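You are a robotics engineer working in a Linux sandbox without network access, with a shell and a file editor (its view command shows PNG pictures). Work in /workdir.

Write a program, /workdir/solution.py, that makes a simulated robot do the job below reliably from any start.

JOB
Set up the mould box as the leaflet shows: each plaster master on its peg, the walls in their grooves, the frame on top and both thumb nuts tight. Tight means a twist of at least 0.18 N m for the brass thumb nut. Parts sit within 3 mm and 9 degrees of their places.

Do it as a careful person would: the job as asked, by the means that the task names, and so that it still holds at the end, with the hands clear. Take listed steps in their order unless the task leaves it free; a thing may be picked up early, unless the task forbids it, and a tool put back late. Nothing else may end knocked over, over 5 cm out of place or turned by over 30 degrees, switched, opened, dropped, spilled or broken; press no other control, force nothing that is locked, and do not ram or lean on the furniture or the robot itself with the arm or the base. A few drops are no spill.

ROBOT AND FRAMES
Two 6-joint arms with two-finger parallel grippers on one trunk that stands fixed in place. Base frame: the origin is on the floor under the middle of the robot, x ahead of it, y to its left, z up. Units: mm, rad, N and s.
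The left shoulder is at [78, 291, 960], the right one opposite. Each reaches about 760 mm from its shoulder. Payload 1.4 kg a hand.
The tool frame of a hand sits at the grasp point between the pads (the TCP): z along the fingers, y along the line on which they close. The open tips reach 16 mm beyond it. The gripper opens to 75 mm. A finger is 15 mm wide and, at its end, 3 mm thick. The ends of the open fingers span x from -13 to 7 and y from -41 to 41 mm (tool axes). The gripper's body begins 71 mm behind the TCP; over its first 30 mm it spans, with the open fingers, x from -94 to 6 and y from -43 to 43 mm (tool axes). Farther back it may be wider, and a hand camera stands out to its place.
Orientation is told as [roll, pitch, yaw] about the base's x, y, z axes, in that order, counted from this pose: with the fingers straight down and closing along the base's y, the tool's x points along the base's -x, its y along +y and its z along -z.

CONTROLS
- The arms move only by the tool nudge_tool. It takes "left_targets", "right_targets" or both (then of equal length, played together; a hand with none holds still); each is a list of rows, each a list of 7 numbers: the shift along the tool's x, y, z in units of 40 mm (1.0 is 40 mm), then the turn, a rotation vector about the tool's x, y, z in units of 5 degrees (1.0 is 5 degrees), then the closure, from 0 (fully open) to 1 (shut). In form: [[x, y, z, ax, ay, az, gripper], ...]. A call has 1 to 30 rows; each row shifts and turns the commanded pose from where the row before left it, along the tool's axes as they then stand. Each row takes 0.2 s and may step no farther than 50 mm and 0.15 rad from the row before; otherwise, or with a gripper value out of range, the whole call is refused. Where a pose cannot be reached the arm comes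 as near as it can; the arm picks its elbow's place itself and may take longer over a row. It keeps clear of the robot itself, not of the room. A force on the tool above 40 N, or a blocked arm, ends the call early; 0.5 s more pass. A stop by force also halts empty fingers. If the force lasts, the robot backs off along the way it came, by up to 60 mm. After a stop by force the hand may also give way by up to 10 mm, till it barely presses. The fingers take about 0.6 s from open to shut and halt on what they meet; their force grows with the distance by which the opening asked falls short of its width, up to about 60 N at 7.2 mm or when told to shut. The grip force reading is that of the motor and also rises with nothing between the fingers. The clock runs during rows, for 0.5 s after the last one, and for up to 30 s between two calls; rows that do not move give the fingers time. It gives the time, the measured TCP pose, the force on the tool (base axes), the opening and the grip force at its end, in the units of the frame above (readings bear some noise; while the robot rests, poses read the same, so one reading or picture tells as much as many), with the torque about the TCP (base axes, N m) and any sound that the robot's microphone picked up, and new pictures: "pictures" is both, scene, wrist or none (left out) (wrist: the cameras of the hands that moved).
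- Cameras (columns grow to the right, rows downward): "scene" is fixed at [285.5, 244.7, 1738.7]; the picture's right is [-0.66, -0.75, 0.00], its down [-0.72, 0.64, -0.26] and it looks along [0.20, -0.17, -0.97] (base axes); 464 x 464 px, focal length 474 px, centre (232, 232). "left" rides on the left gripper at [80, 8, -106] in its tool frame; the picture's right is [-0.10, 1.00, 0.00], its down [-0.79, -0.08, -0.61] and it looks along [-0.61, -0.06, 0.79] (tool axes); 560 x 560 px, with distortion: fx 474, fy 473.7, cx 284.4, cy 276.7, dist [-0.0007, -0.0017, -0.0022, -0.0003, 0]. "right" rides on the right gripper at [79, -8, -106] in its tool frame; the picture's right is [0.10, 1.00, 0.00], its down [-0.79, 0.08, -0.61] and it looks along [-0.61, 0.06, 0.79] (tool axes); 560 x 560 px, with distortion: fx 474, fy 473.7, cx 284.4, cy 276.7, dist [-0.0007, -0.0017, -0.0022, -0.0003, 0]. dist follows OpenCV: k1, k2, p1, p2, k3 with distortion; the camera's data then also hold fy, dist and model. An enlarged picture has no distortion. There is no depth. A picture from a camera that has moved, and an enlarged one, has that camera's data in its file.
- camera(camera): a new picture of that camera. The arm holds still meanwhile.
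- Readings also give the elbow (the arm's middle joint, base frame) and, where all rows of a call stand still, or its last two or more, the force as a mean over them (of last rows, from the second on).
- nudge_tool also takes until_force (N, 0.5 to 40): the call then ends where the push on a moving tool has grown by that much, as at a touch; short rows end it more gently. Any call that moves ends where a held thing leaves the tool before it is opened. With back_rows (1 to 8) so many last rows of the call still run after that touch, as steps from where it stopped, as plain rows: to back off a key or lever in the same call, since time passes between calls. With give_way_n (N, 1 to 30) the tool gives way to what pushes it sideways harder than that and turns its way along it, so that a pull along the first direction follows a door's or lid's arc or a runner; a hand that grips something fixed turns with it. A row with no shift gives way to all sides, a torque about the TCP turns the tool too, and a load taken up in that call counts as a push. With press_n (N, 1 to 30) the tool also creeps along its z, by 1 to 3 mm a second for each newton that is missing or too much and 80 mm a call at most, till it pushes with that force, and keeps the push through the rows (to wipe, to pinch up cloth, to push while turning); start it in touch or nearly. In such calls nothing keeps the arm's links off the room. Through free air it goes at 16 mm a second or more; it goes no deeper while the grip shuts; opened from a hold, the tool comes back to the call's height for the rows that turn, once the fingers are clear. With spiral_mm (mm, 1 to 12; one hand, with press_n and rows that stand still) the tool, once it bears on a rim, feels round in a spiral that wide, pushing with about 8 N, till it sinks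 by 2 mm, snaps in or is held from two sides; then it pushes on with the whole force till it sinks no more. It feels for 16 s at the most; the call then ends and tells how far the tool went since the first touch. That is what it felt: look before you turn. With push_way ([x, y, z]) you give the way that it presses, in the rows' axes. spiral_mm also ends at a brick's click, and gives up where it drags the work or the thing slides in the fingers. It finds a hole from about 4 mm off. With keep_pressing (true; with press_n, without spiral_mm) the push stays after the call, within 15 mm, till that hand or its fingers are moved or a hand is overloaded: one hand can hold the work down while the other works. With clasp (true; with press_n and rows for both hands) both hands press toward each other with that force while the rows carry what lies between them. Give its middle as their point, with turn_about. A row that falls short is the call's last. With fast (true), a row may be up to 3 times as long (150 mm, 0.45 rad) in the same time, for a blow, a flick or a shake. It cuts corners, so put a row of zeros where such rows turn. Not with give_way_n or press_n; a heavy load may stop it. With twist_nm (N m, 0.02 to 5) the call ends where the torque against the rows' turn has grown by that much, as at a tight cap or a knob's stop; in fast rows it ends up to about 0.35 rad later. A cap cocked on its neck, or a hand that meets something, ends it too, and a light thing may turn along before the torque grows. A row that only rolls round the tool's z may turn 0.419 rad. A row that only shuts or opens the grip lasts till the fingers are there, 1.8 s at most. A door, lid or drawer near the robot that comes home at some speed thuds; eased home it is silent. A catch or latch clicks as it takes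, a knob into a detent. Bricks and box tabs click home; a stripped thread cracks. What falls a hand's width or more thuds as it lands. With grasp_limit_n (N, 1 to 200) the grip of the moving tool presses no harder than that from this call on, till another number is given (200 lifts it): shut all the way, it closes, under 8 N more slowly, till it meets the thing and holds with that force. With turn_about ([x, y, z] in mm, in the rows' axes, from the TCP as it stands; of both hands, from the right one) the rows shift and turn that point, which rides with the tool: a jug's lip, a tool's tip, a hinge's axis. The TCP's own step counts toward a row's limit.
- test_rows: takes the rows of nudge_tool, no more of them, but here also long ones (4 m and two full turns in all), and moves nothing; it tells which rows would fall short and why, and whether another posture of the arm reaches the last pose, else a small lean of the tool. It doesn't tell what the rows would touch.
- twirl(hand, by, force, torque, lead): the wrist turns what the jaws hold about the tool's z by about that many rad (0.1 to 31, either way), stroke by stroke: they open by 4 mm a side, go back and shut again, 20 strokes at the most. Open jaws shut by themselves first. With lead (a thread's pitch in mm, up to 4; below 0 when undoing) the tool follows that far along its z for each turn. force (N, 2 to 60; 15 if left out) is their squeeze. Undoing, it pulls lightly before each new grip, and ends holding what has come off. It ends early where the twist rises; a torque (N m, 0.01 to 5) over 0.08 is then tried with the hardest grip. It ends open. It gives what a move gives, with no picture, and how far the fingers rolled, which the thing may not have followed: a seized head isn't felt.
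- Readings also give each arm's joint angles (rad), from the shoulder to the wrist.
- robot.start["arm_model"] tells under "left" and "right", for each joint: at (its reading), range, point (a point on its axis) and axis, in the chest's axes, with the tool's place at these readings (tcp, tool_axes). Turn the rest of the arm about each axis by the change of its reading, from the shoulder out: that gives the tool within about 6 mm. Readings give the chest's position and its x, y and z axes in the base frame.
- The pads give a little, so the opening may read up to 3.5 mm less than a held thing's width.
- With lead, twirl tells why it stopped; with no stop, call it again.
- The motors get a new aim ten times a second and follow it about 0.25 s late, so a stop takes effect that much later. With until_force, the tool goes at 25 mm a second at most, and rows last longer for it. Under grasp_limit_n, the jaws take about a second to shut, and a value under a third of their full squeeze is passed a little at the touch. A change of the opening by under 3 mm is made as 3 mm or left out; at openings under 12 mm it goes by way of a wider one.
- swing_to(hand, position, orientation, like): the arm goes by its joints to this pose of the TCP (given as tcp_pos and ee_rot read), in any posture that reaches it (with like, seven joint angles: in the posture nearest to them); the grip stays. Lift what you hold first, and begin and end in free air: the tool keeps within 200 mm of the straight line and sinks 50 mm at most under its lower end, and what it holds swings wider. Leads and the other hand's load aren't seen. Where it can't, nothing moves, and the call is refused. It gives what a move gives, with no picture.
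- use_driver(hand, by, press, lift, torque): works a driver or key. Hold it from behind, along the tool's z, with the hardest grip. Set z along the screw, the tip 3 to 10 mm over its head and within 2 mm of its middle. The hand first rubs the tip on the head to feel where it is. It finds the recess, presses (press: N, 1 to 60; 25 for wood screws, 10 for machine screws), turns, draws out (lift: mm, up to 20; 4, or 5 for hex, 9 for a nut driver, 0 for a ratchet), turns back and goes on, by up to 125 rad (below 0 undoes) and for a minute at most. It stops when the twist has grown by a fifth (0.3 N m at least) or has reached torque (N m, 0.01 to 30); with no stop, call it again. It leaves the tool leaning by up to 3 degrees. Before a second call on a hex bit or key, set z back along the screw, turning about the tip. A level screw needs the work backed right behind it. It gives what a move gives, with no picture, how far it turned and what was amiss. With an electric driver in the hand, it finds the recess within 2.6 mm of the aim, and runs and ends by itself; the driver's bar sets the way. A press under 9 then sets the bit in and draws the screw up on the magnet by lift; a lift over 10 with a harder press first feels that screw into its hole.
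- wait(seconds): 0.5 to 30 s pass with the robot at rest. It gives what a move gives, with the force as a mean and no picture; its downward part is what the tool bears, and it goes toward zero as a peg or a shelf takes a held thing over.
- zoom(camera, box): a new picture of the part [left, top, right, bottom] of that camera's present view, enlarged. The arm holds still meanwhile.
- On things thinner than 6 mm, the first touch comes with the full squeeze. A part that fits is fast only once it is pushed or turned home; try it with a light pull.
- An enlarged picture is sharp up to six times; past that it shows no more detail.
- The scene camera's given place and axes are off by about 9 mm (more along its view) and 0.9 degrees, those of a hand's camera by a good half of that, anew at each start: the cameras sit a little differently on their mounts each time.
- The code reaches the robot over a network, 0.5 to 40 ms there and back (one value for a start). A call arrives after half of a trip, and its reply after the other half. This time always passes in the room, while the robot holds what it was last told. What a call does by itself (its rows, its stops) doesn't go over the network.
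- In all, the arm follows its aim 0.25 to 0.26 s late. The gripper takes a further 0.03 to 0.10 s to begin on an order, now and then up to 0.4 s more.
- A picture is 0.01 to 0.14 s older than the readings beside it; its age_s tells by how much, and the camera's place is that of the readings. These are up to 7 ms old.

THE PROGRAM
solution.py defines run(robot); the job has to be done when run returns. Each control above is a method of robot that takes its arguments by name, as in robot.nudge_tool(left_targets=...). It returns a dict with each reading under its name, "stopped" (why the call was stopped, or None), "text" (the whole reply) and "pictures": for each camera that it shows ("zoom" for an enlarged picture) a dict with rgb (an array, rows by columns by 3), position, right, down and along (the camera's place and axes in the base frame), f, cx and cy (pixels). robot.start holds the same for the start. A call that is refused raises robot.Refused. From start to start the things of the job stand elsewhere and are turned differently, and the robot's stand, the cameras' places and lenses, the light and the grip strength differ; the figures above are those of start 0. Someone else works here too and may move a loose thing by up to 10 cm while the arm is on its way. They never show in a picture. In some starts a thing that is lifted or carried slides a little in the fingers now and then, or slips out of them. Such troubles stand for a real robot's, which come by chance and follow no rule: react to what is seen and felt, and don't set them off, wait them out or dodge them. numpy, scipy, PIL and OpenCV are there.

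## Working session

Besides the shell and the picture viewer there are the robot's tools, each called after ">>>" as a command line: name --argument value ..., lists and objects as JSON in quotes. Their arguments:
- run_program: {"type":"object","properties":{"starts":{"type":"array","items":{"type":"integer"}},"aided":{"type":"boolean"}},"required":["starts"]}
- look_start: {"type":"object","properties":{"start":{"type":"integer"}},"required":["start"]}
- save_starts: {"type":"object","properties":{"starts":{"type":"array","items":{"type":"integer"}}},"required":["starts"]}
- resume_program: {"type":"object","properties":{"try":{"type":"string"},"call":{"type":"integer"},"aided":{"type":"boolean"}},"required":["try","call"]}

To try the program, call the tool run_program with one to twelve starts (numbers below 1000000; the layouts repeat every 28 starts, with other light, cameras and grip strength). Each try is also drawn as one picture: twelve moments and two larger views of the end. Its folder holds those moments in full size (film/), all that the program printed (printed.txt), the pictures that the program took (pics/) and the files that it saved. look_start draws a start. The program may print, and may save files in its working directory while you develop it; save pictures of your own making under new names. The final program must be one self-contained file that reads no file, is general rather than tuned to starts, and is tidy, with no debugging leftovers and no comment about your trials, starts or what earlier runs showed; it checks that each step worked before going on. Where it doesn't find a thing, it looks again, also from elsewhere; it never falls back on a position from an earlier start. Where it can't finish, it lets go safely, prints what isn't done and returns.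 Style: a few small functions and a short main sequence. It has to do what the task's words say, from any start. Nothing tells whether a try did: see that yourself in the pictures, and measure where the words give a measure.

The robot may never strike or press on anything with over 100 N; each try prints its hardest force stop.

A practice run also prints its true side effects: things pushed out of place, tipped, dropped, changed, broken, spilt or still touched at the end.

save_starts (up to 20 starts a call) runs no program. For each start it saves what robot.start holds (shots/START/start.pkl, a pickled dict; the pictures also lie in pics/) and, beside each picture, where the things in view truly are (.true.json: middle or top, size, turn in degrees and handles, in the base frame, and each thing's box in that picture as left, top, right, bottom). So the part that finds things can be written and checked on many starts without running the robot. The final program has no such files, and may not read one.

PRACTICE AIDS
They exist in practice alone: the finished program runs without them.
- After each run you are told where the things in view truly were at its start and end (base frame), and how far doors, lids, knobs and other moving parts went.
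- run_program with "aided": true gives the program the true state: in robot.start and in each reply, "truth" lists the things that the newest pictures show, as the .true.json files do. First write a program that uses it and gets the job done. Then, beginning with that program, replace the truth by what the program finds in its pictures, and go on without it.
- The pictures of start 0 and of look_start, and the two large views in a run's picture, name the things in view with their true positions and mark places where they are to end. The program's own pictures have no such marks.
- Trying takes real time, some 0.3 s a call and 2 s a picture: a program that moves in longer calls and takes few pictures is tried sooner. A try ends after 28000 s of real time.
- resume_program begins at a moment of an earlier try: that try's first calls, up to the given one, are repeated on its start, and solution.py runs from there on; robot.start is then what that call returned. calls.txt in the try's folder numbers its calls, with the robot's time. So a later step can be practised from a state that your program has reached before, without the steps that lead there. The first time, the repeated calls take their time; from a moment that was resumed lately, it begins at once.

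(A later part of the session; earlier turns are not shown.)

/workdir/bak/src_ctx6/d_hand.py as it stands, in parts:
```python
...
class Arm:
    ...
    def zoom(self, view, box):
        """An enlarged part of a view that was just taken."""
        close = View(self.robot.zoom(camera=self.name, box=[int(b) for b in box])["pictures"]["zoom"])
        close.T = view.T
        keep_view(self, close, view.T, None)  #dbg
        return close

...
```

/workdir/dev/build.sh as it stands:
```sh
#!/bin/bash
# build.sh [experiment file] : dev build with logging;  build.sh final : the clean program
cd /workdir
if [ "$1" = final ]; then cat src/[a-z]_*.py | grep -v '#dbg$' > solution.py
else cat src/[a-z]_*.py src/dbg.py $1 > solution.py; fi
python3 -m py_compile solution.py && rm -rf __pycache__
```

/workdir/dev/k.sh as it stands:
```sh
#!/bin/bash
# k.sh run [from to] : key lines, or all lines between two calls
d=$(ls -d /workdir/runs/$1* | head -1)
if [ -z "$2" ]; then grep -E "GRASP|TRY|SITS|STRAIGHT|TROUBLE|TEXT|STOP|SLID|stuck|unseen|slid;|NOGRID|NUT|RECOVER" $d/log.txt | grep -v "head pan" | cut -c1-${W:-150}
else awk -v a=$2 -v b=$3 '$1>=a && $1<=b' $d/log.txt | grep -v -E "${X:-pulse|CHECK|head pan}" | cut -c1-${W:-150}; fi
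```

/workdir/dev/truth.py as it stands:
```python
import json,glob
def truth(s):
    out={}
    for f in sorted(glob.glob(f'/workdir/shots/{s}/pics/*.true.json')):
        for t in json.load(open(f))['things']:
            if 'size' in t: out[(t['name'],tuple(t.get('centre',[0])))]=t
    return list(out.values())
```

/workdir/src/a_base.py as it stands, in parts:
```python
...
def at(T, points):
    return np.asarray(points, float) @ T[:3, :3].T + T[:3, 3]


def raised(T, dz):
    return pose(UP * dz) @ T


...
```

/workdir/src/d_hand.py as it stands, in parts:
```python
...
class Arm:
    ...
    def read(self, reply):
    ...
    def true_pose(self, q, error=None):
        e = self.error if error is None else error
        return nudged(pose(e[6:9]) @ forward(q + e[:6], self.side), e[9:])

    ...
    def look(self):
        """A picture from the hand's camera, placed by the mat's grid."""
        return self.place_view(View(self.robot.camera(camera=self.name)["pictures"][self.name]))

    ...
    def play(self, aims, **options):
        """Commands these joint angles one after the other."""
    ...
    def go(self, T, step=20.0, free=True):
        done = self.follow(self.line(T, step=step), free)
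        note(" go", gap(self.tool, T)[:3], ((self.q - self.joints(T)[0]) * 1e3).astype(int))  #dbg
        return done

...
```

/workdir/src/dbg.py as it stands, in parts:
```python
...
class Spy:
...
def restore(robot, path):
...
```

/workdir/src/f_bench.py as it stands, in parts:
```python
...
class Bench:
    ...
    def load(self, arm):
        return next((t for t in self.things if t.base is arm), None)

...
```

```bash
cd /workdir && cat > /tmp/t1.py <<'EOF'
exec(open('/workdir/dev/sim.py').read())
b=restore(None,f'/workdir/runs/037_start53/ck_362.pkl');a=b.left
for q in ([-0.278,1.275,0.559,1.361,1.552,0.878],[-0.279,1.278,0.506,1.318,1.552,0.889],[-0.279,1.255,0.457,1.299,1.551,0.878],[-0.279,1.235,0.446,1.288,1.552,0.88],[-0.277,1.246,0.447,1.271,1.551,0.876],[-.259,1.198,.453,1.295,1.554,.923],[-.269,1.209,.468,1.276,1.554,.896],[-.222,1.158,.553,1.343,1.553,.975]):
    T=a.true_pose(np.array(q));print(*[at(T,p).round() for p in ([0,0,16],[0,0,-71],[-94,0,-71],[100,0,-100],[-44,0,-166],[-44,0,-240])])
for t in b.things[1:8]: print(t.name,t.T[:3,3])
EOF
python3 /tmp/t1.py
```

```text
[517. 410. 778.] [528. 413. 864.] [567. 498. 856.] [489. 324. 901.] [558. 456. 955.] [ 566.  458. 1028.]
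[540. 417. 785.] [543. 418. 872.] [582. 503. 870.] [502. 327. 903.] [564. 458. 966.] [ 566.  459. 1040.]
[559. 423. 807.] [554. 421. 893.] [594. 506. 897.] [510. 330. 918.] [568. 460. 990.] [ 563.  458. 1064.]
[567. 425. 819.] [559. 423. 905.] [598. 508. 912.] [514. 331. 927.] [ 568.  460. 1003.] [ 561.  457. 1077.]
[570. 425. 813.] [561. 422. 900.] [601. 507. 906.] [515. 331. 921.] [570. 459. 997.] [ 562.  457. 1071.]
[573. 415. 836.] [562. 412. 922.] [600. 498. 930.] [519. 320. 943.] [ 568.  449. 1020.] [ 559.  446. 1093.]
[571. 421. 826.] [561. 418. 913.] [600. 503. 920.] [516. 326. 934.] [ 568.  454. 1011.] [ 560.  452. 1084.]
[549. 388. 832.] [548. 388. 919.] [584. 474. 920.] [508. 296. 946.] [ 563.  428. 1014.] [ 562.  427. 1088.]
holder [493.56 450.7  740.  ]
rest [547.05 -92.22 740.  ]
frame [547.05 -92.22 754.  ]
long wall [550.24 423.45 745.  ]
long wall [428.51 147.07 748.16]
short wall [474.6  459.58 745.  ]
short wall [436.65 477.74 745.  ]
```

```bash
cd /workdir && cat > dev/e19.py <<'EOF'
def run(robot):
    robot = Spy(robot); b = restore(robot, "/workdir/runs/037_start53/ck_362.pkl"); a = b.left
    np.set_printoptions(precision=3)
    a.go(raised(a.tool, 30)); q0 = a.q.copy(); q = np.array([0.05, 1.2, 0.45, 1.43, 1.55, 0.878])
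    a.play([q0 + s * (q - q0) for s in np.linspace(0.1, 1, 10)]); print(q, ((a.q - q) * 1e3).astype(int), a.push)
    for k in range(7):
        q = q + [-0.05, 0, 0, 0, 0, 0]; a.play([q]); print(q, ((a.q - q) * 1e3).astype(int), a.push)
        if abs(a.q - q).max() > 0.09: break
    a.look(); cv2.imwrite("scene.png", robot.robot.zoom(camera="scene", box=[0, 0, 230, 230])["pictures"]["zoom"]["rgb"][:, :, ::-1])
EOF
dev/build.sh dev/e19.py
```

```text
(no output)
```

>>> resume_program --try "037_start53" --call 362

```text
start 53: the program ran to its end; ended at 603 s after 5 calls; force stops 0; side effects: none; picture: runs/041_start53/film.png
truly, at the start (base frame, mm): grooved mould plate middle [514.0, 173.0, 776.0], turned -77.0 degrees; wall block master middle [462.0, 309.0, 749.0], turned -14.0 degrees; double step master middle [381.0, 190.0, 751.0], turned -134.0 degrees; fluted column master middle [648.0, 125.0, 752.0], turned 38.0 degrees; floor square master middle [696.0, 169.0, 746.0], turned 135.0 degrees; long mould wall middle [562.0, 407.0, 767.0], turned -116.0 degrees; short mould wall middle [486.0, 443.0, 767.0], turned -116.0 degrees; long mould wall middle [524.0, 425.0, 767.0], turned -116.0 degrees; short mould wall middle [448.0, 461.0, 767.0], turned -116.0 degrees; clamping frame middle [559.0, -109.0, 757.0], turned -93.0 degrees; brass thumb nut middle [454.0, -87.0, 747.0], turned 32.0 degrees; brass thumb nut middle [449.0, -164.0, 747.0], turned 113.0 degrees; slotted parts holder middle [505.0, 434.0, 749.0], turned -116.0 degrees; ribbed parts rest middle [559.0, -109.0, 747.0], turned -93.0 degrees
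truly, at the end (base frame, mm): grooved mould plate middle [402.0, 136.0, 776.0], turned -98.0 degrees; wall block master middle [422.0, 159.0, 763.0], turned -99.0 degrees; double step master middle [412.0, 106.0, 765.0], turned -99.0 degrees; fluted column master middle [379.0, 115.0, 766.0], turned -62.0 degrees; floor square master middle [390.0, 166.0, 760.0], turned 172.0 degrees; long mould wall middle [562.0, 407.0, 767.0], turned -116.0 degrees; short mould wall middle [486.0, 443.0, 767.0], turned -116.0 degrees; long mould wall middle [440.0, 131.0, 770.0], turned -98.0 degrees; short mould wall middle [448.0, 461.0, 767.0], turned -116.0 degrees; clamping frame middle [559.0, -109.0, 757.0], turned -93.0 degrees; brass thumb nut middle [454.0, -87.0, 747.0], turned 32.0 degrees; brass thumb nut middle [449.0, -164.0, 747.0], turned 113.0 degrees; slotted parts holder middle [505.0, 434.0, 749.0], turned -116.0 degrees; leaflet middle [846.0, 81.0, 873.0], turned -87.0 degrees; ribbed parts rest middle [559.0, -109.0, 747.0], turned -93.0 degrees
[0.05  1.2   0.45  1.43  1.55  0.878] [  3 -37  30 -96   0  22] [-16.8    1.    -2.1   -0.06  -0.62   0.05]
[0.    1.2   0.45  1.43  1.55  0.878] [   3  -21   21 -128    0   10] [-15.5    0.    -3.9   -0.12  -0.9    0.08]
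```

```bash
cd /workdir && cat > /tmp/t1.py <<'EOF'
import pickle,glob,numpy as np
np.set_printoptions(precision=3,suppress=True,linewidth=200)
for m in pickle.load(open('runs/037_start53/moves.pkl','rb')):
    if m[1][3]>1.3 and m[0]=='left': print(m[1],(m[3]*1e3).astype(int))
EOF
python3 /tmp/t1.py | head -20; cat > dev/e19.py <<'EOF'
def run(robot):
    robot = Spy(robot); b = restore(robot, "/workdir/runs/037_start53/ck_362.pkl"); a = b.left
    np.set_printoptions(precision=2)
    a.go(raised(a.tool, 40))
    for q1, q2 in ((0.7, 0.95), (1.15, 0.5)):
      for roll in (1.4, 1.1, 0.9, 0.7, 0.4, 0, -0.9):
        q0 = a.q.copy(); q = np.array([0.05, q1, q2, 1.2, 1.55, roll])
        a.play([q0 + s * (q - q0) for s in np.linspace(0.2, 1, 5)])
        q[3] = 1.45; a.play([q]); print(q, ((a.q - q) * 1e3).astype(int), a.push)
        q[3] = 1.2; a.play([q])
EOF
dev/build.sh dev/e19.py
```

```text
[ 0.894  0.184  1.575  1.333  1.559 -0.578] [ 0  0  8  0 -1  5]
[ 0.354  0.067  1.554  1.316  1.396 -0.805] [ 2 -1  9  1  4  3]
[0.388 0.481 1.035 1.379 1.649 0.408] [ 0  0 -2  4  0 -4]
[-0.016 -0.255  2.001  1.336  1.562  1.514] [ -3 -13   3  -2   0  -3]
[-0.318  0.004  1.77   1.31   1.556  0.113] [ 0  1  2 -3  7  1]
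[ 0.871  0.199  1.56   1.319  1.555 -0.43 ] [ 1 -9 -4 -2 -8  0]
[0.374 0.494 1.023 1.405 1.666 0.562] [ 0  0  1 -1  2 -2]
[-0.028 -0.299  2.04   1.341  1.557  1.669] [  0 -11  -3   1   1  -3]
[-0.276  1.254  0.387  1.43   1.55   0.878] [  -1   11   -6 -167    4    1]
```

>>> resume_program --try "037_start53" --call 362

```text
start 53: the program ran to its end; ended at 654 s after 43 calls; force stops 0; side effects: none; picture: runs/042_start53/film.png
truly, at the start (base frame, mm): grooved mould plate middle [514.0, 173.0, 776.0], turned -77.0 degrees; wall block master middle [462.0, 309.0, 749.0], turned -14.0 degrees; double step master middle [381.0, 190.0, 751.0], turned -134.0 degrees; fluted column master middle [648.0, 125.0, 752.0], turned 38.0 degrees; floor square master middle [696.0, 169.0, 746.0], turned 135.0 degrees; long mould wall middle [562.0, 407.0, 767.0], turned -116.0 degrees; short mould wall middle [486.0, 443.0, 767.0], turned -116.0 degrees; long mould wall middle [524.0, 425.0, 767.0], turned -116.0 degrees; short mould wall middle [448.0, 461.0, 767.0], turned -116.0 degrees; clamping frame middle [559.0, -109.0, 757.0], turned -93.0 degrees; brass thumb nut middle [454.0, -87.0, 747.0], turned 32.0 degrees; brass thumb nut middle [449.0, -164.0, 747.0], turned 113.0 degrees; slotted parts holder middle [505.0, 434.0, 749.0], turned -116.0 degrees; ribbed parts rest middle [559.0, -109.0, 747.0], turned -93.0 degrees
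truly, at the end (base frame, mm): grooved mould plate middle [402.0, 136.0, 776.0], turned -98.0 degrees; wall block master middle [422.0, 159.0, 763.0], turned -99.0 degrees; double step master middle [412.0, 106.0, 765.0], turned -99.0 degrees; fluted column master middle [379.0, 115.0, 766.0], turned -62.0 degrees; floor square master middle [390.0, 166.0, 760.0], turned 172.0 degrees; long mould wall middle [562.0, 407.0, 767.0], turned -116.0 degrees; short mould wall middle [486.0, 443.0, 767.0], turned -116.0 degrees; long mould wall middle [440.0, 131.0, 770.0], turned -98.0 degrees; short mould wall middle [448.0, 461.0, 767.0], turned -116.0 degrees; clamping frame middle [559.0, -109.0, 757.0], turned -93.0 degrees; brass thumb nut middle [454.0, -87.0, 747.0], turned 32.0 degrees; brass thumb nut middle [449.0, -164.0, 747.0], turned 113.0 degrees; slotted parts holder middle [505.0, 434.0, 749.0], turned -116.0 degrees; leaflet middle [846.0, 81.0, 873.0], turned -87.0 degrees; ribbed parts rest middle [559.0, -109.0, 747.0], turned -93.0 degrees
[0.05 0.7  0.95 1.45 1.55 1.4 ] [ -2 -19   2 -24  -2   8] [-6.2   0.1  -1.1  -0.03 -0.05  0.04]
[0.05 0.7  0.95 1.45 1.55 1.1 ] [ -2 -19   1 -16  -2   8] [2.6  0.   1.6  0.   0.01 0.04]
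[0.05 0.7  0.95 1.45 1.55 0.9 ] [ -2 -15 -12 -23  -1   8] [-2.3   0.3   1.1  -0.03 -0.08  0.04]
[0.05 0.7  0.95 1.45 1.55 0.7 ] [ -3 -13  -8 -27  -2   7] [ 3.6  -0.9   3.2  -0.03 -0.07  0.07]
[0.05 0.7  0.95 1.45 1.55 0.4 ] [ -2 -13  -1 -28   0   9] [ 2.3  -0.5   2.4  -0.06 -0.07  0.06]
[0.05 0.7  0.95 1.45 1.55 0.  ] [ -1 -14  -5 -23   0  10] [ 0.1   0.9   0.7  -0.01 -0.07  0.08]
[ 0.05  0.7   0.95  1.45  1.55 -0.9 ] [ -1 -14  -3 -18   1   7] [ 2.5  -0.3   2.4  -0.01 -0.05  0.05]
[0.05 1.15 0.5  1.45 1.55 1.4 ] [   0  -14   19 -111   -1  -11] [-1.7  -0.3  -1.8  -0.05 -0.65 -0.07]
[0.05 1.15 0.5  1.45 1.55 1.1 ] [  -1   -6   21 -113   -1    7] [-6.4   0.   -3.   -0.05 -0.75  0.06]
[0.05 1.15 0.5  1.45 1.55 0.9 ] [  -1   -8   38 -108   -1    8] [-9.2   0.1  -4.7  -0.06 -0.7   0.07]
[0.05 1.15 0.5  1.45 1.55 0.7 ] [   0   -7  -28 -121    0    9] [-0.6   0.4   0.1  -0.04 -0.9   0.07]
[0.05 1.15 0.5  1.45 1.55 0.4 ] [   0   22    8 -109    0    8] [11.   -0.7  -3.   -0.04 -0.65  0.02]
[0.05 1.15 0.5  1.45 1.55 0.  ] [   0    6  -13 -112    0    9] [ 3.9   0.3  -1.3  -0.11 -0.77  0.04]
[ 0.05  1.15  0.5   1.45  1.55 -0.9 ] [   0    0    1 -117    1    9] [-5.9  -0.1  -3.4  -0.05 -0.82  0.08]
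```

```bash
cd /workdir && cat runs/038_start53/log.txt runs/041_start53/log.txt | cut -c1-200; python3 - <<'EOF'
import pickle,numpy as np
np.set_printoptions(precision=3,suppress=True,linewidth=200)
for r in ('038','041'):
    d=pickle.load(open(f'/workdir/runs/{r}_start53/v000.pkl','rb'));print(d['q'],d['tool'][:3,2],d['told'][:3,2],d['tool'][:3,3],d['told'][:3,3])
s=pickle.load(open('/workdir/shots/0/start.pkl','rb'))
print(s['arm_model']['left'])
EOF
```

```text
364  EASE (0,13,13,5,0,0)
364 left carry (548,418,842) h 827.62 room 19.37 miss (-14.5,-6.4,20.5)
365  VIEW 0  (-8.1,-6,-3.6)
363  go (1.2,-0.7,-0.6) (-1,-7,9,-4,-1,-1)
366  VIEW 0  (-26.6,-2.9,-26.1)
[-0.279  1.265  0.44   1.292  1.555  0.879] [ 0.081  0.016 -0.997] [ 0.143  0.024 -0.989] [554.111 418.361 817.867] [578.8 410.8 824.9]
[0.003 1.179 0.471 1.301 1.549 0.888] [ 0.024 -0.006 -1.   ] [ 0.189 -0.022 -0.982] [548.01  276.517 830.342] [590.8 260.7 860.6]
{'at': [0.49323, 0.19583, 0.0, 1.66504, 1.28177, 1.5584, 0.4866], 'range': [[-2.58309, 3.01942], [-1.53589, 2.05949], [0.0, 0.0], [0.03491, 3.05433], [-1.53589, 1.53589], [0.03491, 3.10669], [-2.05949, 2.05949]], 'point': [[60.0, 300.0, -40.9], [77.6, 290.5, 0.0], [77.6, 290.5, 0.0], [122.9, 266.2, 259.0], [344.7, 146.9, 246.4], [379.5, 128.2, 172.3], [344.5, 146.6, 137.1]], 'axis': [[0.0, 0.0, -1.0], [0.4735, 0.8808, 0.0], [0.0, 0.0, 0.0], [0.4735, 0.8808, 0.0], [0.4735, 0.8808, 0.0], [0.8808, -0.4735, -0.001], [0.0068, 0.0104, 0.9999]], 'slides': [False, False, False, False, False, False, False], 'tcp': [299.6, 145.5, 6.4], 'tool_axes': [[-1.0, 0.0067, 0.0067], [0.0066, 0.9999, -0.0105], [-0.0068, -0.0104, -0.9999]]}
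```

```bash
cd /workdir && X="CHECK|slid\?" W=150 dev/k.sh 037_start55 562 592; grep -h "SITS short" runs/03[3457]*/log.txt | awk '{print $5,$6}' | tr '\n' ' '; echo;  grep -h "TRY . short" runs/03[3457]*/log.txt | awk '{print $3,$6}' | tr '\n' ' '
```

```text
562  VIEW 154  (0.1,0.1,-0.1)
562  load short wall (0.2,0,-0.6) (0.4,-0.3,0.1) s 0.91 T[1.2,-1.4,-0.9 y-0 t0]
564 left carry (383,26,867) h 876.58 room 19.57 miss (-0.5,0,-3.8)
565  VIEW 155  (0.7,0.5,-2.1)
565  load short wall (0,-0.1,0) (-0.2,-0.2,0) s 0.78 T[1.4,-1.0,-0.3 y0 t1]
565  sight plate (0,-0.1,0) (0,0,0.1) s 0.95 T[0.5,-0.1,0.0 y-0 t0]
566  go (-0.3,0.3,-1.2) (0,-4,2,-2,-1,1)
567  VIEW 156  (-0.2,-0.2,0.1)
567  load short wall (0,0,0.1) (0,0,0.1) s 0.78 T[1.1,-1.0,-1.1 y0 t0]
567  sight plate (-0.1,0,0) (0,0,0) s 0.85 T[0.4,-0.1,0.0 y-0 t0]
568  pulse (-0.3,0.6,-5.4) (0,11,0,-4,0,-4) (0,2,-1,-4,0,0)
569  pulse (-0.8,1,0.8) (0,0,0,4,1,0) (0,0,0,-4,2,0)
570  pulse (-1.3,0.1,0.8) (0,0,0,3,-3,0) (1,0,-1,3,0,1)
571  pulse (0.8,0.1,0.4) (0,0,0,-2,2,0) (0,0,0,0,0,0)
571   before (0.4,0.2,47.2) (0.3,0,-0.1)
572  go (-1.1,0.8,-2.5) (1,-3,-4,1,3,0)
572   landed (1.6,-0.5,41.1) (0,-0.4,-0.1) 2.65
574  VIEW 157  (0.1,0.3,0.2)
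574  load short wall (0.2,0,-0.2) (0,0,0) s 0.8 T[1.3,-1.2,-0.9 y-0 t1]
574  plate hidden
574  sight plate (0,0,0) (0,0,0) s 0.95 T[0.4,-0.1,0.0 y-0 t0]
574   TRY 0 short wall (-5.3,0.3,35.1) (0,1.2,0.1) depth 8.08 F (-2.3,1.8,1)
575  go (0.2,-0.6,1.8) (0,4,-1,1,3,2)
576  VIEW 158  (0,0.2,-0.4)
576  load short wall (0.1,0,0) (0,-0.2,0) s 0.82 T[0.9,-0.6,-1.6 y-0 t0]
576  plate hidden
576  sight plate (0,0,0) (0,0,0) s 0.85 T[0.4,-0.1,0.0 y-0 t0]
577  pulse (0,-1.2,-1.9) (0,0,6,-10,-4,0) (0,-1,0,-3,1,0)
578  pulse (-1,0.9,-0.8) (0,0,0,4,0,-1) (0,0,0,-1,0,-1)
578   before (0.4,0.1,10.5) (0.1,-0.3,-0.1)
579  go (-1.7,1.1,-6.4) (0,-12,-4,4,3,0)
579   stuck at 2.82 (2.5,-0.8,2.4)
581  VIEW 159  (0.4,0.1,0.8)
581  load short wall (0.1,0,0) (0,-0.1,0) s 0.88 T[1.7,-0.6,-1.4 y-0 t0]
581  sight plate (0,0,0) (0,0,0) s 0.76 T[0.4,-0.1,0.0 y-0 t0]
581   down (2.1,-0.6,2.6) (-0.1,-0.6,-0.1) F (-0.8,1.4,5.3)
582  go (0.3,-0.1,2.2) (0,7,-4,1,0,-1)
583  VIEW 160  (-0.1,0.4,-0.8)
583  load short wall (0,0,-0.2) (0.1,0.1,0) s 0.85 T[1.6,-0.9,-1.7 y-0 t1]
583  plate hidden
583  sight plate (0,0,0) (0,0,0) s 0.85 T[0.4,-0.1,0.0 y-0 t0]
584  pulse (0.5,-0.8,-0.8) (0,0,0,-3,-1,0) (0,0,0,0,1,0)
584   before (0.2,0,10.1) (0.2,0.2,-0.2)
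585  go (-2,0.7,-6.4) (0,-7,-12,11,1,-1)
585   stuck at 2.69 (2.5,-0.3,2.4)
587  VIEW 161  (0.1,-0.4,0.7)
587  load short wall (0.2,-0.1,0.1) (-0.1,-0.3,0) s 0.88 T[1.9,-0.6,-1.6 y-0 t0]
587  sight plate (0,0,0) (0,0,0) s 0.76 T[0.4,-0.1,0.0 y-0 t0]
587   down (2.3,-0.6,2.4) (-0.1,-0.7,-0.1) F (-0.7,-0.2,6.2)
589  grip 11.6 -> 12.2 0.2
590  go (1.5,-1.3,2.1) (0,0,10,-3,0,0)
591  VIEW 162  (-0.2,0.1,-0.6)
591  sight plate (0,0.1,0) (0,0,-0.1) s 0.97 T[0.4,-0.1,0.0 y-0 t0]
591 SEATED short wall
591  sight short wall (1.4,-0.3,3.1) (0,-0.3,-0.1) s 0.8 T[1.2,-0.9,-0.9 y-0 t1]
591   SITS short wall True (-1.4,0,3.1) (-0.1,0.3,-0.1) T[1.2,-0.9,-0.9 y-0 t1]
591  sight long wall (0,-0.2,0.1) (2.8,11.9,0) s 0.96 T[0.9,-0.3,-0.4 y-0 t13]
591   SITS long wall True (0.2,0,0.1) (-12.3,0,0) T[0.9,-0.3,-0.4 y-0 t13]
591 STRAIGHTEN long wall 0.19
True (0.1,0,-0.1) True (0.6,0,-0.1) True (0,0,0) True (-0.1,0,-0.2) True (0,0,-0.1) True (0.1,0,0.3) False (0,0,0) True (-0.1,0,-0.6) True (0,0,-0.3) True (0.1,0,-0.2) True (0,0,-0.4) False (0,0,0) True (0,0,-0.4) True (0.7,0,3.4) True (0.2,0,-0.7) True (0,0,0.1) True (0,0,-0.1) True (0.2,0,0.1) False (0,0,0) True (0,0,0.4) True (0,0,0.1) True (0,0,0) True (0,0,-0.1) True (-0.4,0,0.4) True (0,0,-0.1) True (0,0,0) False (0,0,0) True (0.3,0,0.4) True (0.3,0,0.4) True (0,0,-0.2) True (0,0,-0.2) False (0,0,0) True (0,0,0.1) True (0.1,0,0.3) True (0,0,-0.6) True (0,0,0.1) False (0,0,0) True (0,0,-0.1) True (0.1,0,0) True (0,0,-0.2) True (-0.1,0,-0.3) False (0,0,0) True (0.9,0,3.8) True (0,0,-0.1) True (0,0,-0.1) True (0,0,0) True (0,0,0) True (0.1,0,0.1) True (-0.3,0,0.3) True (0.3,0,0.2) True (0,0,0.2) True (0,0,-0.1) True (0,0,-0.1) True (0,0,0) True (0,0,0) True (-1.4,0,3.1) True (0,0,-0.2) True (0,0,-0.1) True (0,0,-0.1) True (0.1,0,-0.1) True (0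,0,-0.1) True (0,0,-0.1) True (0.5,0,-0.7) True (-0.1,0,0.1) True (-0.3,0,-0.8) True (0,0,-0.1) True (-0.1,0,-0.1) True (-0.5,0,-0.8) True (0,0,-0.1) True (0,0,-0.1) True (0,0,-0.1) True (0,0,-0.1) 
0 (-0.2,0.8,36.9) 0 (4.4,-5.6,33.3) 0 (-0.5,0,37.4) 0 (0.3,0.4,38.6) 0 (0,-0.2,39.8) 0 (0.1,0.5,39.1) 0 (0.3,-0.8,37.2) 0 (0.2,-0.4,37.4) 0 (1.1,0,38.6) 0 (-4.9,-1.3,33.5) 0 (-0.7,-0.9,37.6) 0 (-0.1,0.3,37.4) 0 (-4.3,-3.6,34.3) 0 (-0.1,1.1,39.5) 0 (-0.5,0.2,38.1) 0 (0.1,-0.1,38.1) 0 (0.5,1.1,38.6) 0 (-0.1,-0.9,37.4) 0 (1.2,-1,37.5) 0 (1.3,-0.7,38) 0 (0.6,-0.9,31.4) 0 (-5.6,-0.3,46.8) 1 (-1.9,0.7,45.8) 2 (0.2,2.7,44) 3 (-0.6,-1.6,42.8) 4 (-0.7,-0.9,42.9) 5 (0.8,-0.8,43.1) 6 (-1.3,-1.5,43.1) 7 (0,-1.1,43.6) 0 (-0.1,-2.3,43.3) 1 (-0.7,0.5,43.8) 2 (-0.9,3,43.8) 3 (-0.3,0.5,43) 4 (-1.1,-1.8,43.3) 5 (2.4,2.5,43.2) 6 (-2.2,-0.3,43.4) 7 (1.3,1.5,42.6) 0 (1.3,0.4,39.8) 0 (-1.4,-0.4,35.5) 0 (1,-0.2,38) 0 (0.4,0.2,38.4) 0 (-0.8,-0.1,40.1) 0 (0.1,0.4,38.5) 0 (1.7,-0.9,35.4) 0 (-0.4,-0.2,38.8) 0 (-0.1,0,38.3) 0 (-1.3,0.4,37) 0 (1.1,-0.4,37) 0 (-0.8,0.1,40.6) 0 (-5.3,0.3,35.1) 0 (-0.5,-0.5,43.1) 1 (0.6,0.9,39.7) 0 (-0.3,0.7,38.8) 0 (0.3,0.2,36.8) 0 (-5,-0.7,34.1) 0 (0.9,0.1,38.1) 0 (-12.7,-0.1,40.1) 1 (-2.1,-0.8,34.1) 0 (-1.4,-0.9,36.9) 0 (-1.3,-0.1,37.9) 0 (-0.5,0.3,39.7) 0 (0.7,0,37.1) 0 (-5.4,-1.4,35) 0 (-5,0,33.4) 0 (0.1,-0.9,40.3) 0 (0.9,-0.7,39.1) 0 (0.4,0.3,39.4) 0 (0.8,0.2,39.3) 
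```

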